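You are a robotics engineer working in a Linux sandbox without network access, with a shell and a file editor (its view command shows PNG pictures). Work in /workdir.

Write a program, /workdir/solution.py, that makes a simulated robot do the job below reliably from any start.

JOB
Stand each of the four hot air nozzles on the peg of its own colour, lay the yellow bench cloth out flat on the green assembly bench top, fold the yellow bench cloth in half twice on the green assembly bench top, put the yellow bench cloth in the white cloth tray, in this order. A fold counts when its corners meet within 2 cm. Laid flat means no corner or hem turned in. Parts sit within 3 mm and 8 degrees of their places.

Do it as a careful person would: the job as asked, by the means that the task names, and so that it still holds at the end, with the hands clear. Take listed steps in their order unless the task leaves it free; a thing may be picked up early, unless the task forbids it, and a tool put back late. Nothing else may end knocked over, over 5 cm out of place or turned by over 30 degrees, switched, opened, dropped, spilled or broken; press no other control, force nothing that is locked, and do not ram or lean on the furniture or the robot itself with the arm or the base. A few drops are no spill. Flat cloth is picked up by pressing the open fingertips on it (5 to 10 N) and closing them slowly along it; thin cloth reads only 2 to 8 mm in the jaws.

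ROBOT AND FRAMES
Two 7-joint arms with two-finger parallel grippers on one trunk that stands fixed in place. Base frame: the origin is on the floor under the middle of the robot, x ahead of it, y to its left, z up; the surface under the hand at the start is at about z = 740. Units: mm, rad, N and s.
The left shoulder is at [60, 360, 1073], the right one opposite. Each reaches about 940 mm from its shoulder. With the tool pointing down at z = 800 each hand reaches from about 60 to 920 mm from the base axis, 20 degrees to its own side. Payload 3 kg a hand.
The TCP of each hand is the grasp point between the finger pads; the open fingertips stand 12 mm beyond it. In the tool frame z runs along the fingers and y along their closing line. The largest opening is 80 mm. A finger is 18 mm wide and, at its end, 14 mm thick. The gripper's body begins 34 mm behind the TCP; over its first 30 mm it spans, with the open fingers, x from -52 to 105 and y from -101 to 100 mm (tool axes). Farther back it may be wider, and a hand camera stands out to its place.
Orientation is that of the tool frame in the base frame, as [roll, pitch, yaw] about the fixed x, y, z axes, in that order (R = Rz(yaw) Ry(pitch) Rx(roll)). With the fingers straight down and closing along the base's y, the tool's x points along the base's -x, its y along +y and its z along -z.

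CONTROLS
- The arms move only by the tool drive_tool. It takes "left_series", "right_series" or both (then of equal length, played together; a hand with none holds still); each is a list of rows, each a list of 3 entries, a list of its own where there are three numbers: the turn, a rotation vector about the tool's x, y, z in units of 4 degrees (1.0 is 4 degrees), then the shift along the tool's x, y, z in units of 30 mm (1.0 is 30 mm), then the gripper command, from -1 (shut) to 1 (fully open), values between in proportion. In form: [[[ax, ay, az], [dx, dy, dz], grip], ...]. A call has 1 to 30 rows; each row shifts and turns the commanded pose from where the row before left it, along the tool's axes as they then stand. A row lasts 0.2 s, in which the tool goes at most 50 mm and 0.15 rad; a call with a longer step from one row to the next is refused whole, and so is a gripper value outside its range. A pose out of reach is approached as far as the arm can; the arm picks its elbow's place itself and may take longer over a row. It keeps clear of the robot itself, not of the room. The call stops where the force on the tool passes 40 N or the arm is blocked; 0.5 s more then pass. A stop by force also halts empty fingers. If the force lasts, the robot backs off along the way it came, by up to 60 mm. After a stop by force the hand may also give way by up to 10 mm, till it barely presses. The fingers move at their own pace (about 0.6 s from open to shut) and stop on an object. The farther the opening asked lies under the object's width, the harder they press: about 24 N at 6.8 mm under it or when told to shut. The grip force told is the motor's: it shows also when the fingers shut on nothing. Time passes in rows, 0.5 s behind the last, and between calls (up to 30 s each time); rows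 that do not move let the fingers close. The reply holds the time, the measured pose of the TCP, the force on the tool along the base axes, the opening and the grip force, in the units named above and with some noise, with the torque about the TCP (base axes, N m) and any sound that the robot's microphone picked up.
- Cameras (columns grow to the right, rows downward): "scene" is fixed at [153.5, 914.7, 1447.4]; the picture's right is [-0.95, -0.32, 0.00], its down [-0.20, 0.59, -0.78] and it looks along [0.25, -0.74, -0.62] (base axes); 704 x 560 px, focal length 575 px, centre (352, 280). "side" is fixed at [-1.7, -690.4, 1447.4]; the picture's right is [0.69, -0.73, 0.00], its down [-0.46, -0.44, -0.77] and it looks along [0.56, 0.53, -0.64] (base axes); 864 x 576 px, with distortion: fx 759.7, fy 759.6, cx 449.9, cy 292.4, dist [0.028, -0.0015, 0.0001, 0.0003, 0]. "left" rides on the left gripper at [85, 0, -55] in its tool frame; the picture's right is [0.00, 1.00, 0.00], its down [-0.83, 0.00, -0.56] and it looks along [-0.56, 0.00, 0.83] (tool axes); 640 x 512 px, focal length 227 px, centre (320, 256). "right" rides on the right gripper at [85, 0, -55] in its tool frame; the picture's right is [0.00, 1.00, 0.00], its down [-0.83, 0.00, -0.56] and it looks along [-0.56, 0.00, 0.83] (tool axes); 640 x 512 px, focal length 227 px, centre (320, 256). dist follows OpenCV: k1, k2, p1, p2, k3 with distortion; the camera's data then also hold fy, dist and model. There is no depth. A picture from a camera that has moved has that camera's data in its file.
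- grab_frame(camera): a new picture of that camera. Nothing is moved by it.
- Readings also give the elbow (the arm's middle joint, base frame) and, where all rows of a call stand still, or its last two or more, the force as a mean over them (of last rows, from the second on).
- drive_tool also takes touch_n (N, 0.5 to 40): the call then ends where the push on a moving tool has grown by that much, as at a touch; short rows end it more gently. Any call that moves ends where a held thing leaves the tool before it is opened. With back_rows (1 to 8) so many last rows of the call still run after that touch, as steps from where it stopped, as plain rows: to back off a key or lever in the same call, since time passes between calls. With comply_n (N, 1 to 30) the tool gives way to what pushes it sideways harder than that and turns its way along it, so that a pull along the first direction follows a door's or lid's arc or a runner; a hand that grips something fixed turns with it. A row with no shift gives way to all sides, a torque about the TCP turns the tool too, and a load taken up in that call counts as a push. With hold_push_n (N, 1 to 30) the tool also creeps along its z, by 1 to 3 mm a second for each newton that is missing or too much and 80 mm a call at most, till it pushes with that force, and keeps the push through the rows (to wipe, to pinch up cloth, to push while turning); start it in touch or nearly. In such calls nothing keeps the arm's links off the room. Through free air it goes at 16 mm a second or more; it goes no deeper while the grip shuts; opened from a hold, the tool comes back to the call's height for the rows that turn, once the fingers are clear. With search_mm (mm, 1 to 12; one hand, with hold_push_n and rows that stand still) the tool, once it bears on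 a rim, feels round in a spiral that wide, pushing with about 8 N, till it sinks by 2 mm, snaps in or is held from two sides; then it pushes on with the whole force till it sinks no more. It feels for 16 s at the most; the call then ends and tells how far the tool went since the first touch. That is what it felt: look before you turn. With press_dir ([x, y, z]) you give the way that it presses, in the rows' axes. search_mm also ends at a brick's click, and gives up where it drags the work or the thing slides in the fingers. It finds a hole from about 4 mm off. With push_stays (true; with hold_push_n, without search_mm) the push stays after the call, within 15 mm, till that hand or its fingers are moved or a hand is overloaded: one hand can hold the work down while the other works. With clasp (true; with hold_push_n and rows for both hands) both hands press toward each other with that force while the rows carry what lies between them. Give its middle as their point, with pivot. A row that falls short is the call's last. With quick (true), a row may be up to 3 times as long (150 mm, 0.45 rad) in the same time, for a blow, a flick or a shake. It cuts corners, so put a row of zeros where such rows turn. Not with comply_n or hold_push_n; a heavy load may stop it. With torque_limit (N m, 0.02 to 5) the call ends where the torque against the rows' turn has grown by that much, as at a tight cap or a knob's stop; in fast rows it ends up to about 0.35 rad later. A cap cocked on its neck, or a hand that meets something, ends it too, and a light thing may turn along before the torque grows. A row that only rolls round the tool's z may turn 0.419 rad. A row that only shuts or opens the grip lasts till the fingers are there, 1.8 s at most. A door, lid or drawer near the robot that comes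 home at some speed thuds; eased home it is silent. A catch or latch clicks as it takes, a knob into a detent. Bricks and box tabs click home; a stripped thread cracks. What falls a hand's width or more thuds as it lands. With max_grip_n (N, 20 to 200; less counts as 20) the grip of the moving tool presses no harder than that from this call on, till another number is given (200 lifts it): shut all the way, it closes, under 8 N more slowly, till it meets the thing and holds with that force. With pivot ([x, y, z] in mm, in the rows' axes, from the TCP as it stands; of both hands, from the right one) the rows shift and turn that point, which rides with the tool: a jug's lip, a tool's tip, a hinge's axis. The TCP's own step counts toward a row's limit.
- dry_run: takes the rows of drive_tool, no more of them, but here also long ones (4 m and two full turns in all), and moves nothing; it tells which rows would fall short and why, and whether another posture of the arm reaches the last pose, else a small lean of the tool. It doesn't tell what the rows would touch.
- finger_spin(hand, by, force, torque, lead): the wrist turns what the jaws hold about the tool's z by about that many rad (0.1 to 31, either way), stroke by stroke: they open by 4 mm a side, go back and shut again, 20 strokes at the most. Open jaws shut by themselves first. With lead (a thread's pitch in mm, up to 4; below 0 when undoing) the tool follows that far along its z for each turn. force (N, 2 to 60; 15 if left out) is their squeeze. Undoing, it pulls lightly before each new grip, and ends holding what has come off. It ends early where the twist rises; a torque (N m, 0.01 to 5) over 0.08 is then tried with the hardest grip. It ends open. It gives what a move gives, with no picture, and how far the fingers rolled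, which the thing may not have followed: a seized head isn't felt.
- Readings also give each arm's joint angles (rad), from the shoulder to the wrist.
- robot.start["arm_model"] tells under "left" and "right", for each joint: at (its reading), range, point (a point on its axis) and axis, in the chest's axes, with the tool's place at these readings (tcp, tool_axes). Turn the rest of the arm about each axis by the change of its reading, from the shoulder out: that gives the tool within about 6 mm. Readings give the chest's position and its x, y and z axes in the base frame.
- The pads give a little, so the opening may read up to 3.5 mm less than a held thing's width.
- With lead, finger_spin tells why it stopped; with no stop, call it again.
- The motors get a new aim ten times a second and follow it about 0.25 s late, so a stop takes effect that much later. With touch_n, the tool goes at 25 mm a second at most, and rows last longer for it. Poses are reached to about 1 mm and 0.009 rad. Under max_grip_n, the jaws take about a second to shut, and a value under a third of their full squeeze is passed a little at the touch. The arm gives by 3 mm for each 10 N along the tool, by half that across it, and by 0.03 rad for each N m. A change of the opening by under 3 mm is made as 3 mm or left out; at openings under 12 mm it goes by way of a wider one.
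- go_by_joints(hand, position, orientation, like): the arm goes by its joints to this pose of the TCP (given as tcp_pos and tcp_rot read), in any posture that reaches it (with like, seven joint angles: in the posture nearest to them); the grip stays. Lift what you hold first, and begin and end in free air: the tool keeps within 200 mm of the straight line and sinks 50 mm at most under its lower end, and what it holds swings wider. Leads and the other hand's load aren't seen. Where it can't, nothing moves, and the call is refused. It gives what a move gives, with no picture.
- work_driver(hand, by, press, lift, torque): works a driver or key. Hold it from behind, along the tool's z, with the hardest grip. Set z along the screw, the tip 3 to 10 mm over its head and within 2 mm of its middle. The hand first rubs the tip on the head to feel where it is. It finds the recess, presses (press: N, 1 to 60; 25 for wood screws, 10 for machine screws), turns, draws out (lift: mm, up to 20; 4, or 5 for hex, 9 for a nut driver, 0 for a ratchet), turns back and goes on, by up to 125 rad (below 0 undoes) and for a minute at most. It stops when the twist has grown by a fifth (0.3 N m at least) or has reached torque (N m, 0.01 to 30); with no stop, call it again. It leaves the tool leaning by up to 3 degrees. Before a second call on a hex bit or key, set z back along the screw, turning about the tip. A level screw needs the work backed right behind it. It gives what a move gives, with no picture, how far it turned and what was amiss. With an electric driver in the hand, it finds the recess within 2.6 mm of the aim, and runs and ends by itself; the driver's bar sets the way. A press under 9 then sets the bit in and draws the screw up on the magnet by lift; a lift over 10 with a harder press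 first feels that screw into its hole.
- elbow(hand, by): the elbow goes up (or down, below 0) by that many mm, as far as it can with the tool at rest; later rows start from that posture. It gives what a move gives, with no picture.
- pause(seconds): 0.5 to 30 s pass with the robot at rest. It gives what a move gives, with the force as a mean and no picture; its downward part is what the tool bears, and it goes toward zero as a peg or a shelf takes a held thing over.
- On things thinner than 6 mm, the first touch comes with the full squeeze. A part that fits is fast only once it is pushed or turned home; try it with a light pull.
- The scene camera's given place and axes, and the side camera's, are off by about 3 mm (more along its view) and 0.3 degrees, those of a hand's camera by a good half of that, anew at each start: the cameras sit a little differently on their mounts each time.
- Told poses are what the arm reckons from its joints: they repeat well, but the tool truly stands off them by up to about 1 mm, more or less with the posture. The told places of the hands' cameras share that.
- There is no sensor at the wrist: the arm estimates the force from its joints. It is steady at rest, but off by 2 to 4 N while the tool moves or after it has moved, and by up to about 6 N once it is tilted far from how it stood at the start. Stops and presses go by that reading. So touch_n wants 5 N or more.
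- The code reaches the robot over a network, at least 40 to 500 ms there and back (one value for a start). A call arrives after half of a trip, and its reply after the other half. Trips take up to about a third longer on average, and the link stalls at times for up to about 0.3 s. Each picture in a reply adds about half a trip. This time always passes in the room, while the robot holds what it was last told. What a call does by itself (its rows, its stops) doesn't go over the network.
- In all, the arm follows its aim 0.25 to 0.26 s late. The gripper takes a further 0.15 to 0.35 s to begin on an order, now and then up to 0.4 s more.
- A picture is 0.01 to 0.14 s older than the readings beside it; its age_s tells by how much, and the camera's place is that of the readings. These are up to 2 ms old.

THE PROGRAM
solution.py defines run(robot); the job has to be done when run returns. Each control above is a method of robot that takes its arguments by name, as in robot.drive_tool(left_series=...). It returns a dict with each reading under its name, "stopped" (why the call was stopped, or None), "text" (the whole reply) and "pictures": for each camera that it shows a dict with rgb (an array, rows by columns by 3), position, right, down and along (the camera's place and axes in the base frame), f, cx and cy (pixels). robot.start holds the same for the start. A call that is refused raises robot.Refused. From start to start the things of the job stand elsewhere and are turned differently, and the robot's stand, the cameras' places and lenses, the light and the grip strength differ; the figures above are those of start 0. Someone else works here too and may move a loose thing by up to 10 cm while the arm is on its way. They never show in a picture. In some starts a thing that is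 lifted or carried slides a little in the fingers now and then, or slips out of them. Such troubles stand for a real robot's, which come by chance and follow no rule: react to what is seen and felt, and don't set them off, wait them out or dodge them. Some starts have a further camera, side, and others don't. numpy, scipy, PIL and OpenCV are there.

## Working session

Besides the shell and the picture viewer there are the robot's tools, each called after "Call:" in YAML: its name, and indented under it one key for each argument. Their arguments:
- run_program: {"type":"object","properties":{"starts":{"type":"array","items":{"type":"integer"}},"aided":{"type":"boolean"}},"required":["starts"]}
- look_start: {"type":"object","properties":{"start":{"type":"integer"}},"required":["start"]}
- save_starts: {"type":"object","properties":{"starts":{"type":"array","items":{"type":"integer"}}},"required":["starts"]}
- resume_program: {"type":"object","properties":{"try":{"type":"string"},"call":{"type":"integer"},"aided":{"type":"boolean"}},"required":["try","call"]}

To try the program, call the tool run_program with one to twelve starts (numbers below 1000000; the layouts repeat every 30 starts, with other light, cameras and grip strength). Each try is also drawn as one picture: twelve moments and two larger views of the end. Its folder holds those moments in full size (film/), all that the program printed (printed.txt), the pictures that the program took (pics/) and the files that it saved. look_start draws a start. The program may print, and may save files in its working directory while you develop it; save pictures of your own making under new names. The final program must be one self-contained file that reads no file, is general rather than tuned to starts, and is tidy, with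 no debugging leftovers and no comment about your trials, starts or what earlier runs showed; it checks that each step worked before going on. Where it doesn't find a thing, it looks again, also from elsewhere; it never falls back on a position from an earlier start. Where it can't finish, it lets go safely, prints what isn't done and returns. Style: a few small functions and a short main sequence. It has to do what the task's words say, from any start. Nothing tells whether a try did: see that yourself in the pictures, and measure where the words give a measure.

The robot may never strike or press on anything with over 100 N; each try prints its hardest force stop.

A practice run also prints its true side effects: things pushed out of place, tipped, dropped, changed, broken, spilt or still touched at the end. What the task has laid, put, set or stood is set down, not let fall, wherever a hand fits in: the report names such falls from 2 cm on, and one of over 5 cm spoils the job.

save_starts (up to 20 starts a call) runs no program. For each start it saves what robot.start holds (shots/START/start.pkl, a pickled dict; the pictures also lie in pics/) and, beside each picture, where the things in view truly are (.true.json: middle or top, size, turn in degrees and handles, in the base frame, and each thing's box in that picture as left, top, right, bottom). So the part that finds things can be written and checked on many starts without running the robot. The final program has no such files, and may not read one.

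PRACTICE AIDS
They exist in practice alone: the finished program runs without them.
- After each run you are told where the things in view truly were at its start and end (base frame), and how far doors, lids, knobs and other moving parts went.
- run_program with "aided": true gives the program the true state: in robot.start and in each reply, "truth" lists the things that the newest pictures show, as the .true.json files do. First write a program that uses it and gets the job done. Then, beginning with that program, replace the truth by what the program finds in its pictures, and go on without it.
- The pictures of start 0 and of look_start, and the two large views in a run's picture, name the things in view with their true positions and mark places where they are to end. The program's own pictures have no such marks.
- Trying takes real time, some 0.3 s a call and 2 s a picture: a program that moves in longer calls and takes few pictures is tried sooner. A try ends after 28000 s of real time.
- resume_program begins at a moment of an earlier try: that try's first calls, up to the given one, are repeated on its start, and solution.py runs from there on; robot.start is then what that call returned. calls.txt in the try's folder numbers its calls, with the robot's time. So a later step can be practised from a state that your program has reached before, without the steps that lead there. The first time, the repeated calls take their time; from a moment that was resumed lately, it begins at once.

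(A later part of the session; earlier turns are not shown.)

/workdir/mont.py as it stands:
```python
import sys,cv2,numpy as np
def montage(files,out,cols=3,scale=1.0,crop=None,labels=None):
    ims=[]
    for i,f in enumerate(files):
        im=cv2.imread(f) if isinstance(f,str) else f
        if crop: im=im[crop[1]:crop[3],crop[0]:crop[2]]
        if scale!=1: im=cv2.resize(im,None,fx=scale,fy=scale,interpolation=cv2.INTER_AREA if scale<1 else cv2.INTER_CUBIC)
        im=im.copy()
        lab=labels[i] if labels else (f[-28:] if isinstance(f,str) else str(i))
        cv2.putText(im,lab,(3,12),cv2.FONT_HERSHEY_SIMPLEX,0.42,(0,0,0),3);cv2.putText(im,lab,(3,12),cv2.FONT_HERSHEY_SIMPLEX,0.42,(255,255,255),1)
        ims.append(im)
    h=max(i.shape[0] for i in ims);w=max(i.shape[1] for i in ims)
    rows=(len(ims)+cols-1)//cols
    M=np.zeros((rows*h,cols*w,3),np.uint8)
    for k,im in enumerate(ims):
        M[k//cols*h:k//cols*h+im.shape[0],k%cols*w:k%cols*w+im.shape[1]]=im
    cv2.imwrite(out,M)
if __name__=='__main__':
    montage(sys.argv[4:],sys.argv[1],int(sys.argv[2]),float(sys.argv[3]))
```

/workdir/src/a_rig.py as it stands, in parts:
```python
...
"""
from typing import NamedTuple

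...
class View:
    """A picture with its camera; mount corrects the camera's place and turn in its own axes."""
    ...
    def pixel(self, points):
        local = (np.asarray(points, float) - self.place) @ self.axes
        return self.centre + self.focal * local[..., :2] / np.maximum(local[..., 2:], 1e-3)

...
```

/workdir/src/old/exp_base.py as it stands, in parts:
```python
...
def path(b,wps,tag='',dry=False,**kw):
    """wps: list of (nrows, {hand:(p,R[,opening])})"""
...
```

View /workdir/view/a.png

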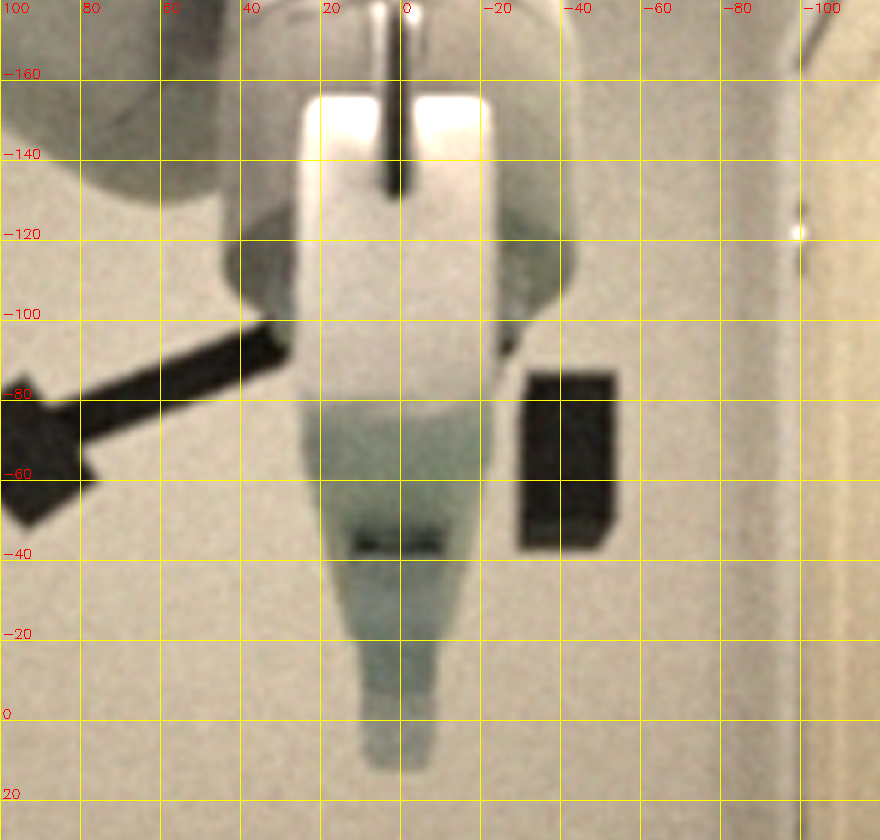

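```bash
cd /workdir; cat > dev.py <<'E'
import glob,json,cv2,numpy as np,sys,os,importlib.util
from mont import montage
def lib(*parts):
    src=''.join(open(f).read() for f in sorted(glob.glob('/workdir/src/[a-h]_*.py')))
    m=type(sys)('sol'); sys.modules['sol']=m; exec(compile(src,'/tmp/sol_all.py','exec'),m.__dict__); open('/tmp/sol_all.py','w').write(src); return m
def pics(run,cam=None):
    fs=sorted(f for f in glob.glob(f'/workdir/runs/{run}/pics/*.png') if not os.path.basename(f).startswith('000') and (cam is None or cam in f))
    return fs
def load(f):
    p=json.load(open(f[:-4]+'.json')); p['rgb']=cv2.imread(f)[:,:,::-1].copy(); return p
def truths(run):
    T={};out=[]
    for f in sorted(glob.glob(f'/workdir/runs/{run}/truth_*.json')):
        for t in json.load(open(f)): T[t['name']]=t
        out.append(dict(T))
    return out
E
python3 - <<'E'
from dev import *
fs=[pics(f'014_start{s}','right')[k] for k in (0,1) for s in (1,10,25)]
montage(fs,'view/a.png',3,1)
E
```

```text
(no output)
```

View /workdir/view/a.png

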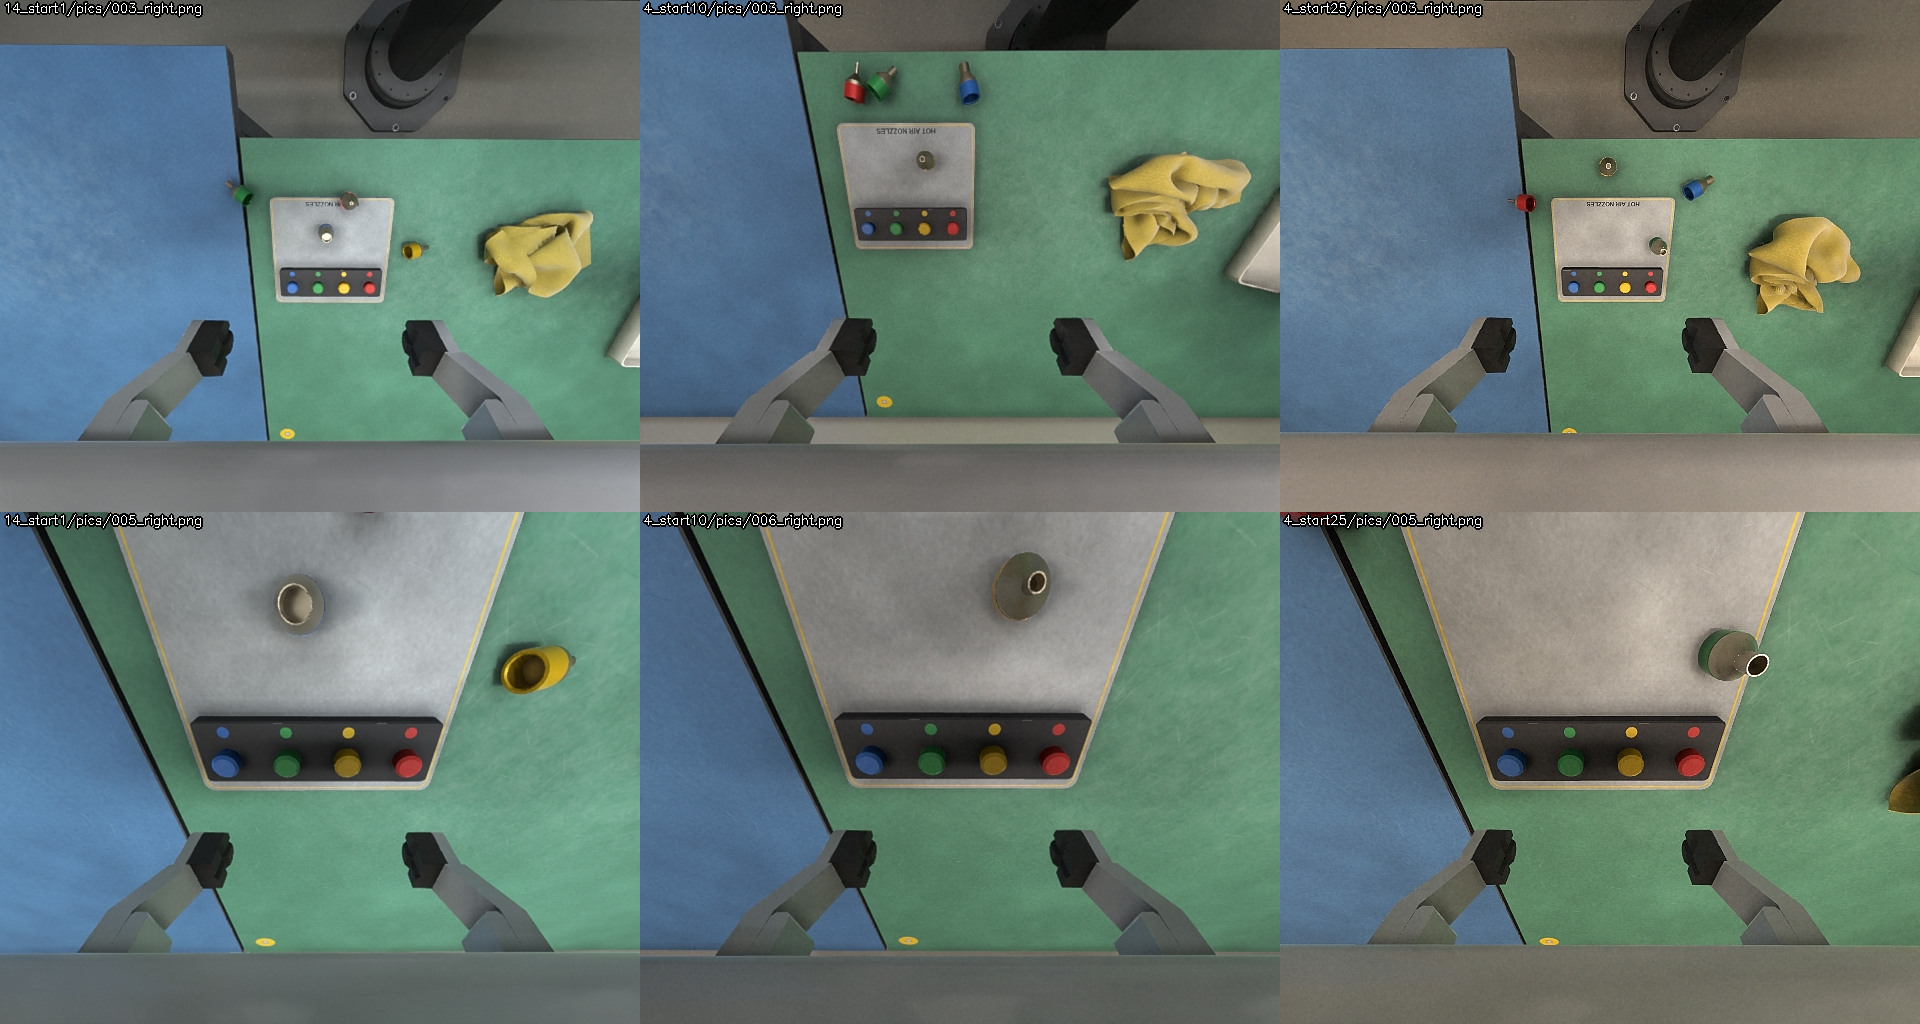

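```bash
cd /workdir; python3 - <<'E'
from dev import *
S=lib()
ims=[];lab=[]
for s in (1,3,13,18,25):
    run=f'014_start{s}'; fs=pics(run,'right'); T=truths(run)[-1]
    for i,n in enumerate(('fine','small','medium','wide')):
        for k in (0,1):
            v=S.View(load(fs[4+2*i+k])); u=v.pixel(T[n+' nozzle']['centre']).astype(int)
            ims.append(v.rgb[u[1]-48:u[1]+48,u[0]-48:u[0]+48,::-1]); lab.append(f"{s} {n} {T[n+' nozzle']['tilt']} {T[n+' nozzle']['yaw']}")
montage(ims,'view/a.png',8,2.4,labels=lab)
E
```

```text
(no output)
```

View /workdir/view/a.png

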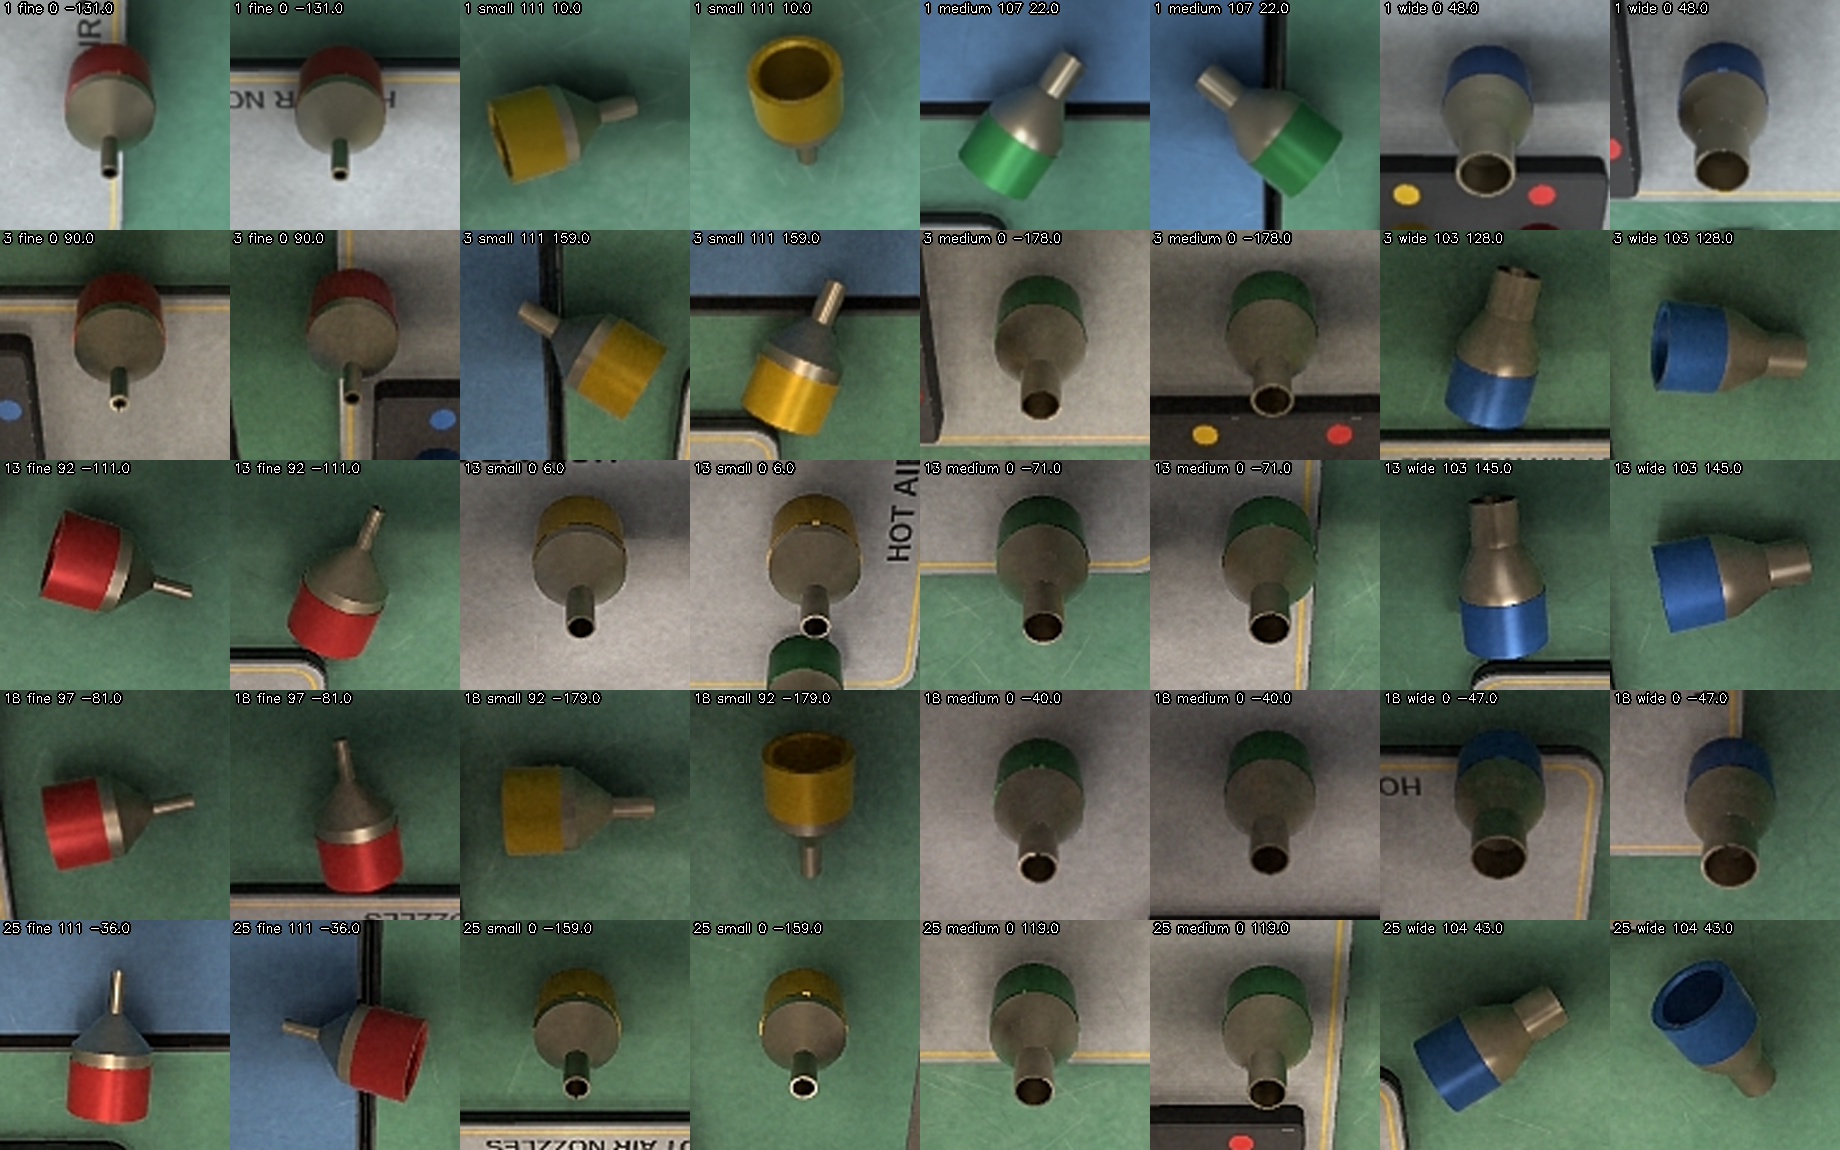

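```bash
cd /workdir; python3 - <<'E'
from dev import *
S=lib()
def maps(rgb):
    L=np.log(cv2.GaussianBlur(rgb.astype(np.float32),(0,0),0.8)+6); R,G,B=L[...,0],L[...,1],L[...,2]
    return [R-np.maximum(G,B), np.minimum(R,G+0.2)-B, G-np.maximum(R,B), B-R]
rows=[]
for s,k in ((10,0),(1,0),(18,8),(1,8),(13,8)):
    run=f'014_start{s}'; fs=pics(run,'right'); p=load(fs[k])
    c=(slice(40,300),slice(180,460)) if k==0 else (slice(100,360),slice(180,460))
    rows.append(p['rgb'][c][:,:,::-1])
    for m in maps(p['rgb']):
        rows.append(cv2.applyColorMap(np.clip(m[c]/1.5*255,0,255).astype(np.uint8),cv2.COLORMAP_JET))
montage(rows,'view/a.png',5,1.1)
E
```

```text
(no output)
```

View /workdir/view/a.png

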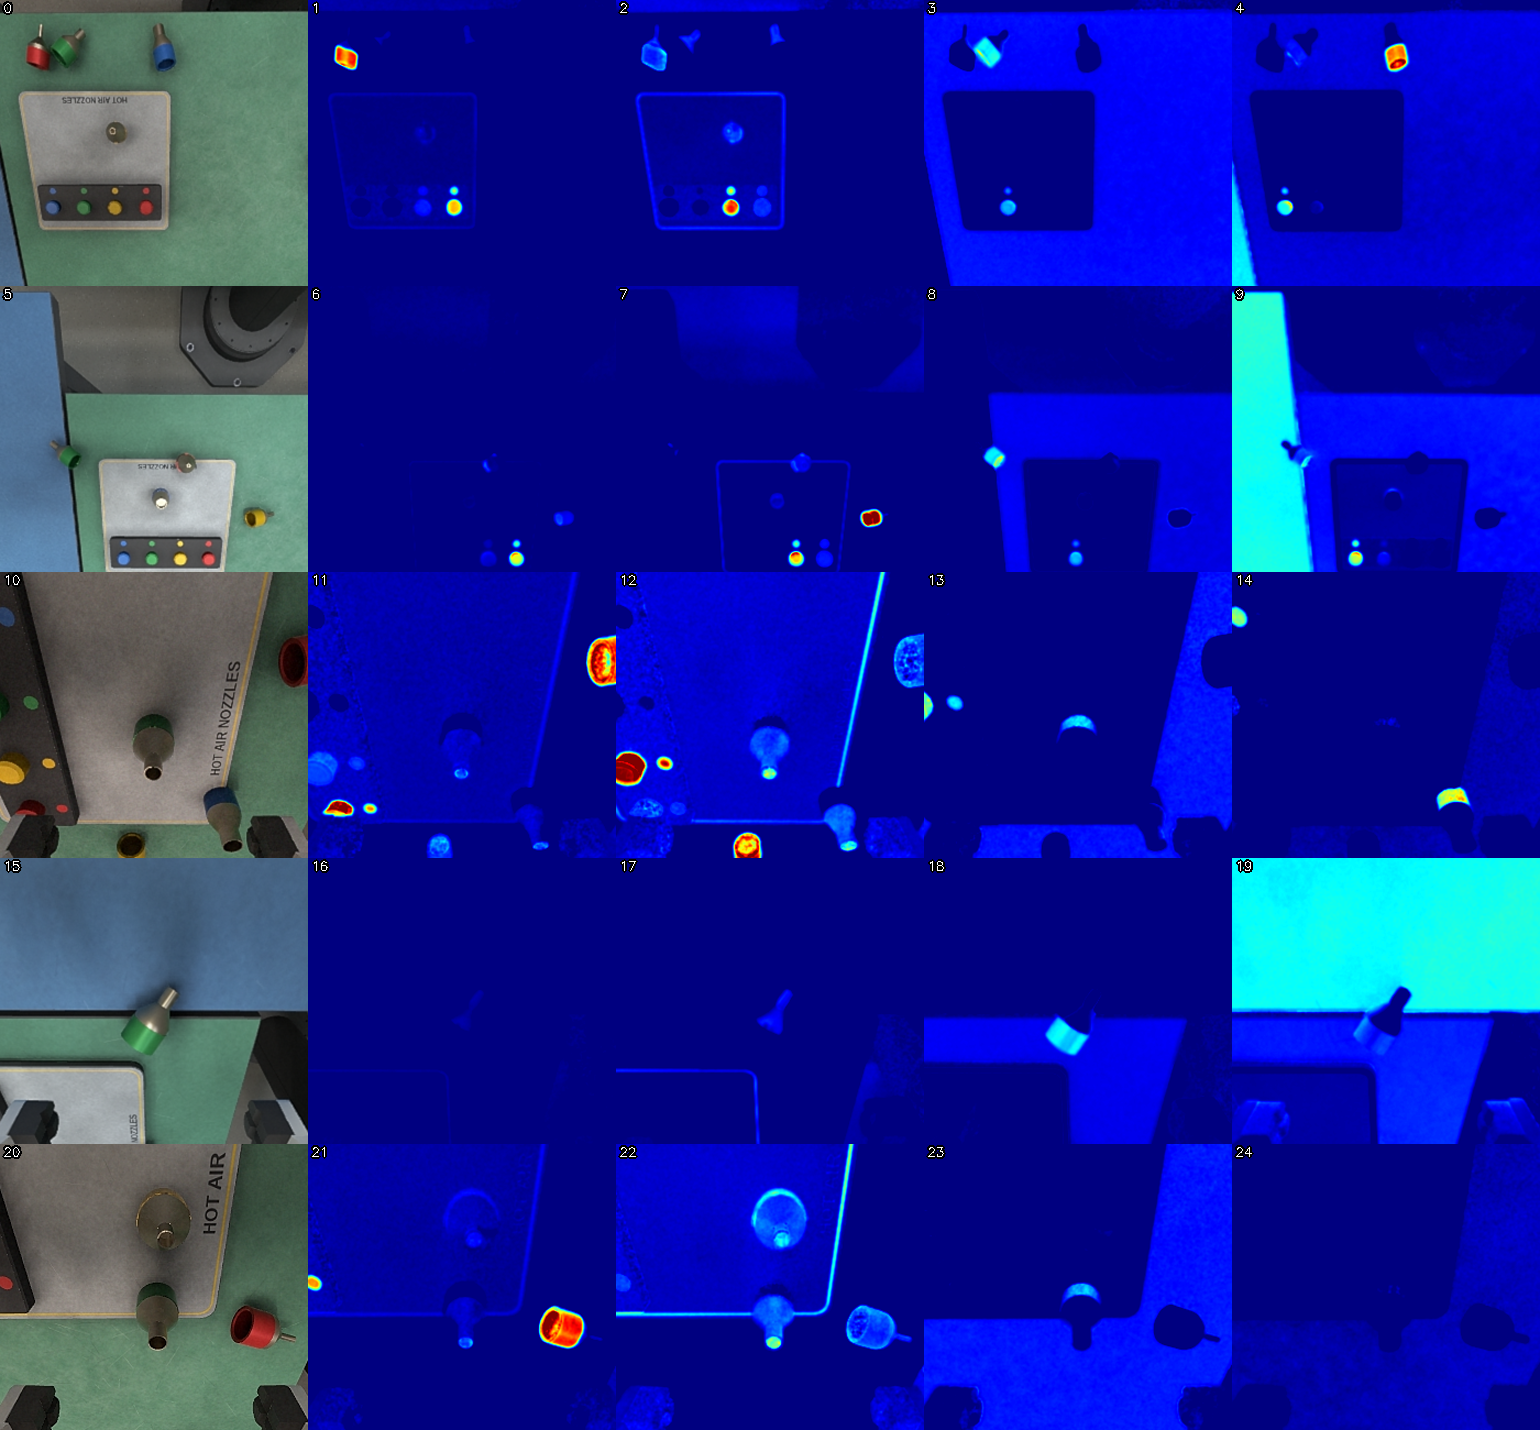

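```bash
cd /workdir; python3 - <<'E'
from dev import *
S=lib()
# bench log-chroma + zoom on pegs
for s in range(30):
    out=[]
    for cam in('left','right'):
        p=load(f'shots/{s}/pics/000_{cam}.png'); L=np.log(cv2.GaussianBlur(p['rgb'].astype(np.float32),(0,0),0.8)+6)[:320]
        a=L[...,0]-L[...,1]; b=L[...,2]-L[...,1]; g=(a<-0.15)&(b<-0.08); y=(a>0.03)&(b<-0.45); bl=(a<-0.15)&(b>0.12)
        out.append(f"{cam} green {np.median(a[g]):.2f} {np.median(b[g]):.2f} G{np.exp(np.median(L[...,1][g])):.0f} yel {np.median(a[y])-np.median(a[g]):.2f} {np.median(b[y])-np.median(b[g]):.2f}"+(f" blue {np.median(a[bl])-np.median(a[g]):.2f} {np.median(b[bl])-np.median(b[g]):.2f}" if bl.sum()>500 else ''))
    if s%2==0: print(s,' | '.join(out))
fs=pics('014_start25','right')
ims=[load(fs[k])['rgb'][:,:,::-1] for k in (1,2,3)]
montage([ims[0][190:290,190:450],ims[2][190:290,190:450],ims[1][120:340,280:400].transpose(1,0,2)],'view/a.png',1,5)
E
```

```text
0 left green -0.30 -0.21 G110 yel 0.48 -0.52 | right green -0.28 -0.26 G104 yel 0.47 -0.45 blue 0.04 0.44
2 left green -0.31 -0.22 G132 yel 0.47 -0.43 blue 0.04 0.43 | right green -0.34 -0.20 G149 yel 0.47 -0.49 blue 0.05 0.43
4 left green -0.36 -0.22 G117 yel 0.48 -0.51 blue 0.04 0.45 | right green -0.30 -0.22 G138 yel 0.46 -0.46 blue 0.04 0.43
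6 left green -0.35 -0.18 G119 yel 0.47 -0.50 | right green -0.36 -0.18 G117 yel 0.47 -0.48 blue 0.04 0.43
8 left green -0.28 -0.21 G125 yel 0.47 -0.50 blue 0.05 0.43 | right green -0.33 -0.24 G127 yel 0.47 -0.45 blue 0.06 0.42
10 left green -0.35 -0.20 G111 yel 0.49 -0.48 blue 0.05 0.45 | right green -0.33 -0.20 G127 yel 0.47 -0.45 blue 0.04 0.44
12 left green -0.37 -0.14 G125 yel 0.48 -0.49 blue 0.04 0.43 | right green -0.34 -0.17 G126 yel 0.47 -0.45 blue 0.04 0.43
14 left green -0.35 -0.15 G155 yel 0.48 -0.49 blue 0.03 0.42 | right green -0.38 -0.12 G148 yel 0.47 -0.46 blue 0.04 0.41
16 left green -0.32 -0.19 G132 yel 0.48 -0.49 blue 0.04 0.44 | right green -0.35 -0.18 G124 yel 0.48 -0.48 blue 0.05 0.43
18 left green -0.29 -0.19 G122 yel 0.47 -0.49 blue 0.03 0.45 | right green -0.28 -0.22 G131 yel 0.47 -0.47 blue 0.04 0.45
20 left green -0.32 -0.21 G127 yel 0.47 -0.45 blue 0.04 0.44 | right green -0.33 -0.20 G142 yel 0.47 -0.49 blue 0.05 0.43
22 left green -0.31 -0.24 G107 yel 0.47 -0.49 blue 0.03 0.45 | right green -0.30 -0.23 G118 yel 0.47 -0.46 blue 0.03 0.44
24 left green -0.33 -0.20 G125 yel 0.48 -0.49 blue 0.03 0.44 | right green -0.33 -0.23 G126 yel 0.47 -0.44 blue 0.05 0.43
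26 left green -0.40 -0.14 G100 yel 0.47 -0.50 | right green -0.34 -0.19 G113 yel 0.48 -0.46 blue 0.05 0.44
28 left green -0.39 -0.14 G105 yel 0.50 -0.48 blue 0.05 0.44 | right green -0.42 -0.12 G107 yel 0.48 -0.48 blue 0.04 0.42
```

View /workdir/view/a.png

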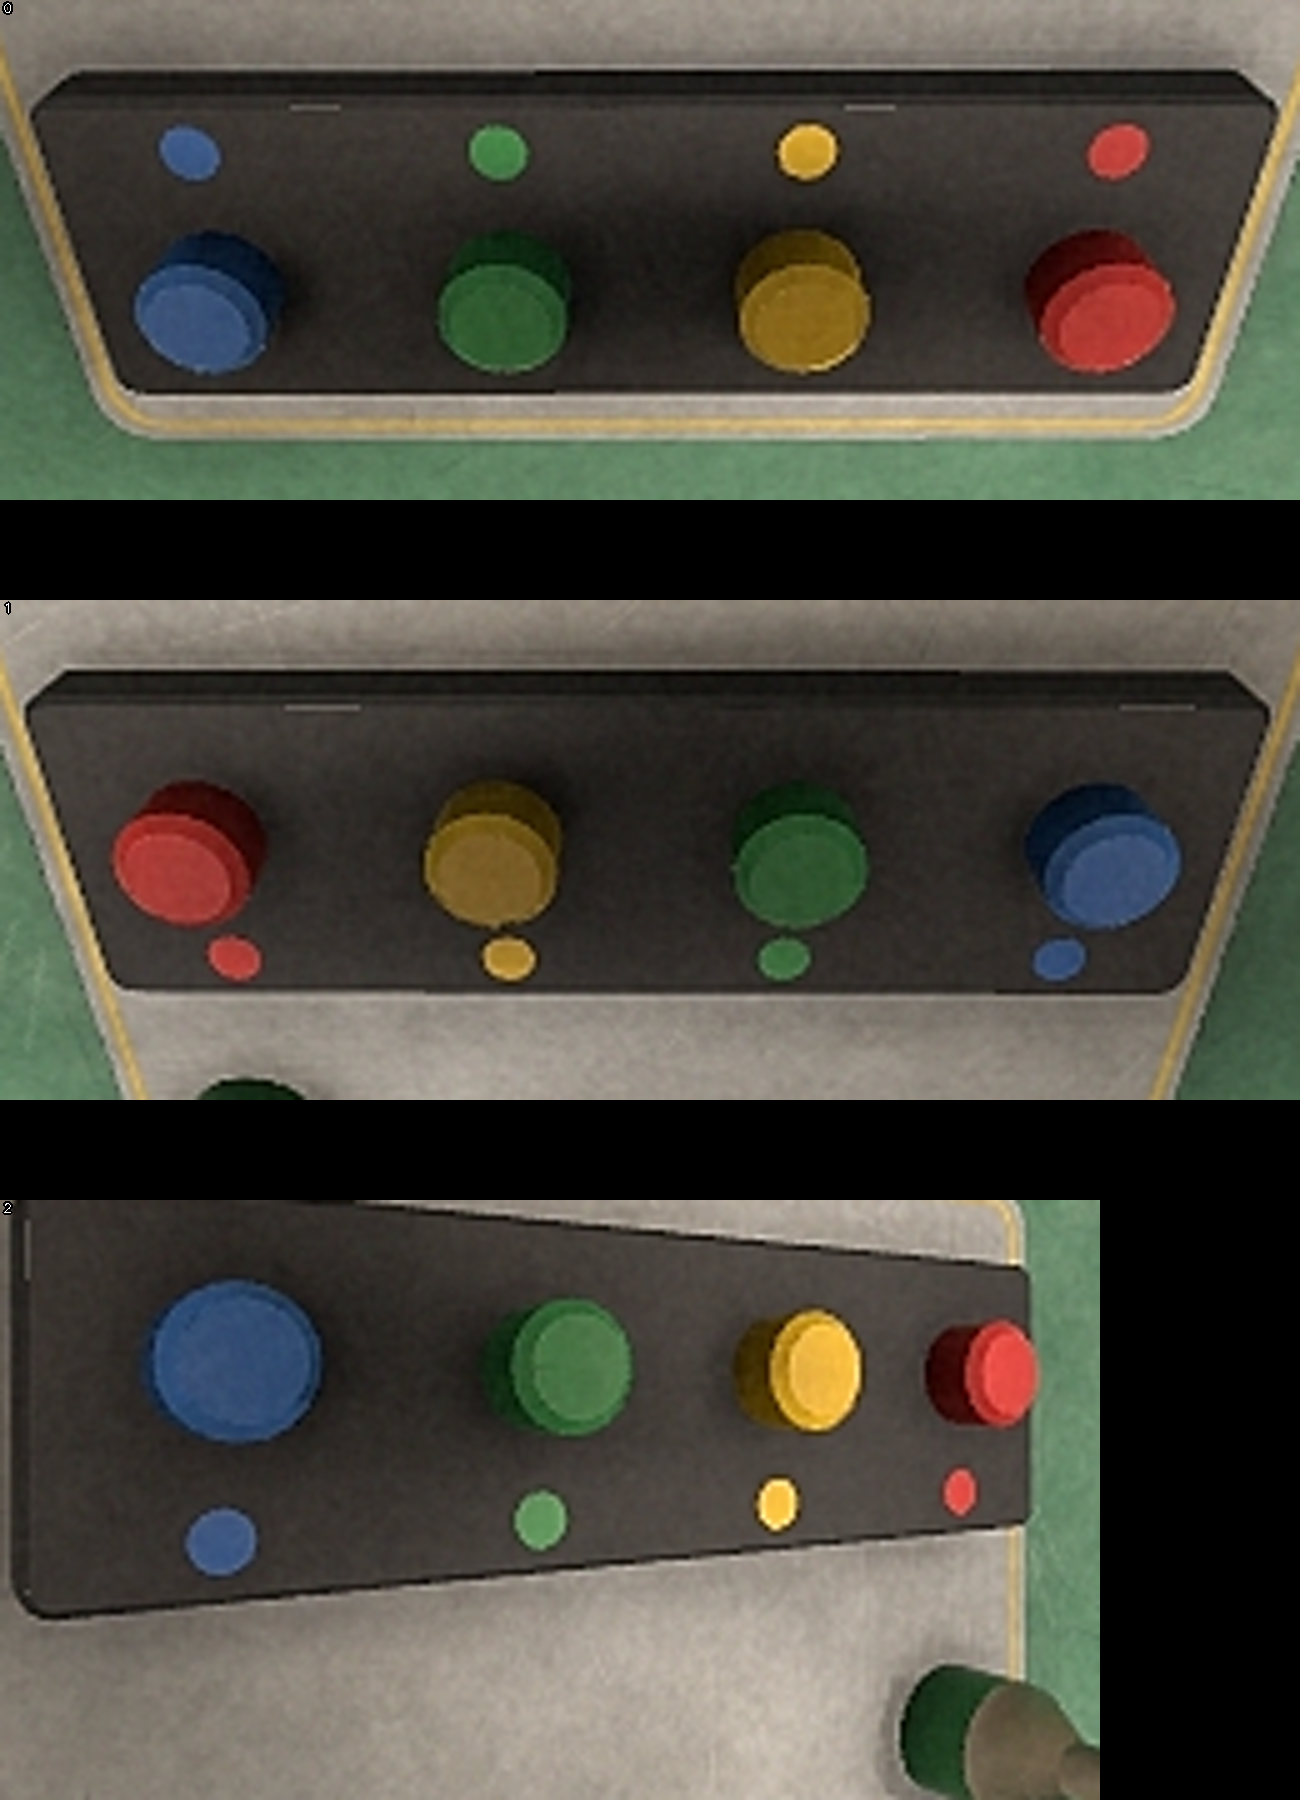

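```bash
cd /workdir; cat >> src/a_rig.py <<'E'

    @cached_property
    def logs(self):
        """Log red, green and blue, balanced so that the green bench top has its usual tint."""
        logs = np.log(cv2.GaussianBlur(self.rgb.astype(np.float32), (0, 0), 0.8) + 6)
        tint = logs - logs[..., 1:2]
        bench = (tint[..., 0] < -0.15) & (tint[..., 2] < -0.05)
        return logs + BENCH_TINT - np.median(tint[bench], 0) if bench.mean() > 0.05 else logs

    def cue(self, colour):
        """How strongly each pixel has the colour of a peg or collar, from -1 to 1."""
        red, green, blue = np.moveaxis(self.logs, -1, 0)
        margin = {"red": red - green - 0.45,
                  "yellow": np.minimum(green - blue - 0.6, np.minimum(red - green + 0.1, green - red + 0.45) * 2),
                  "green": np.minimum(green - blue - 0.3, green - red - 0.5) * 1.5,
                  "blue": np.minimum(blue - red - 0.7, blue - green - 0.25)}[colour]
        return np.clip(margin / 0.15, -1, 1).astype(np.float32)


def blobs(mask, least):
    """The middle pixel and the area of each connected patch, the largest first."""
    _, _, stats, middles = cv2.connectedComponentsWithStats(mask.astype(np.uint8))
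    found = [(middle, area) for middle, area in zip(middles[1:], stats[1:, cv2.CC_STAT_AREA]) if area >= least]
    return sorted(found, key=lambda blob: -blob[1])
E
sed -i 's/^from typing import NamedTuple/from functools import cached_property\nfrom itertools import product\nfrom typing import NamedTuple/; s/^HANDS = .*/BENCH_TINT = np.array([-0.33, 0.0, -0.20], np.float32)\n&/' src/a_rig.py
python3 - <<'E'
from dev import *
S=lib()
from scipy.optimize import least_squares
C=('blue','green','yellow','red')
rows=[]
for s in (1,3,10,13,18,25):
    run=f'014_start{s}'; fs=pics(run,'right'); T=truths(run)[-1]; rack=np.array(T['nozzle rack']['centre'])
    P=[load(f) for f in fs[1:4]]; U=[]
    for p in P:
        v=S.View(p); u=[]
        for i,c in enumerate(C):
            e=v.pixel(rack+[0,(i-1.5)*44,7]); bl=S.blobs(v.cue(c)>-0.5,60)
            m,a=min(bl,key=lambda b:np.linalg.norm(b[0]-e)); u.append(m)
        U.append(u)
    U=np.array(U)
    def res(q):
        X=q[6:].reshape(4,3)
        return np.r_[np.concatenate([(S.View(p,q[:6]).pixel(X)-u).ravel() for p,u in zip(P,U)])/0.4,q[:3]/1.5,q[3:6]/0.15,(X[:,2]-767)/0.3]
    r=least_squares(res,np.r_[np.zeros(6),np.array([rack+[0,(i-1.5)*44,7] for i in range(4)]).ravel()])
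    print(s,'mount',r.x[:6].round(2),'pegs',(r.x[6:].reshape(4,3)-rack).round(1).tolist(),'rms',np.sqrt((r.fun[:24]**2).mean())*0.4)
    for k in (0,1,8):
        v=S.View(load(fs[k])); im=v.rgb[:,:,::-1].copy()//2
        for c,col in zip(C,((255,0,0),(0,255,0),(0,255,255),(0,0,255))):
            q=v.cue(c); im[q>-0.5]=np.array(col)//2; im[q>0]=col
        rows.append(im[30:350,100:540])
montage(rows,'view/a.png',6,0.75)
E
```

```text
1 mount [ 0.96 -0.21 -1.08 -0.    0.09 -0.  ] pegs [[4.4, -65.7, 6.8], [4.4, -22.8, 6.2], [3.8, 21.0, 7.3], [3.6, 64.3, 7.7]] rms 0.5562077143126184
3 mount [-0.49  1.08 -1.14  0.04  0.01 -0.06] pegs [[3.9, -64.8, 6.9], [3.5, -22.0, 5.8], [3.1, 23.3, 7.4], [2.8, 67.0, 7.7]] rms 0.8868846994927421
10 mount [-1.29  1.39 -0.33 -0.02  0.03 -0.  ] pegs [[3.7, -65.0, 6.8], [3.5, -21.5, 6.2], [2.8, 22.8, 7.3], [2.8, 66.7, 7.7]] rms 0.5906785539252241
13 mount [-0.89  2.29 -0.27  0.05 -0.01 -0.01] pegs [[3.3, -66.8, 7.2], [3.1, -23.6, 6.3], [3.1, 21.8, 7.1], [3.1, 66.1, 7.3]] rms 0.6377320387906744
18 mount [ 0.53 -0.19 -1.55  0.04  0.01 -0.05] pegs [[2.5, -64.9, 6.6], [1.8, -21.7, 6.5], [2.3, 22.6, 7.3], [2.3, 66.4, 7.6]] rms 0.6277961486184418
25 mount [ 0.45  0.54 -1.02  0.01  0.   -0.02] pegs [[4.6, -63.8, 7.0], [4.5, -21.6, 6.4], [4.0, 21.9, 7.4], [4.5, 65.1, 7.2]] rms 0.4365358312174797
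```

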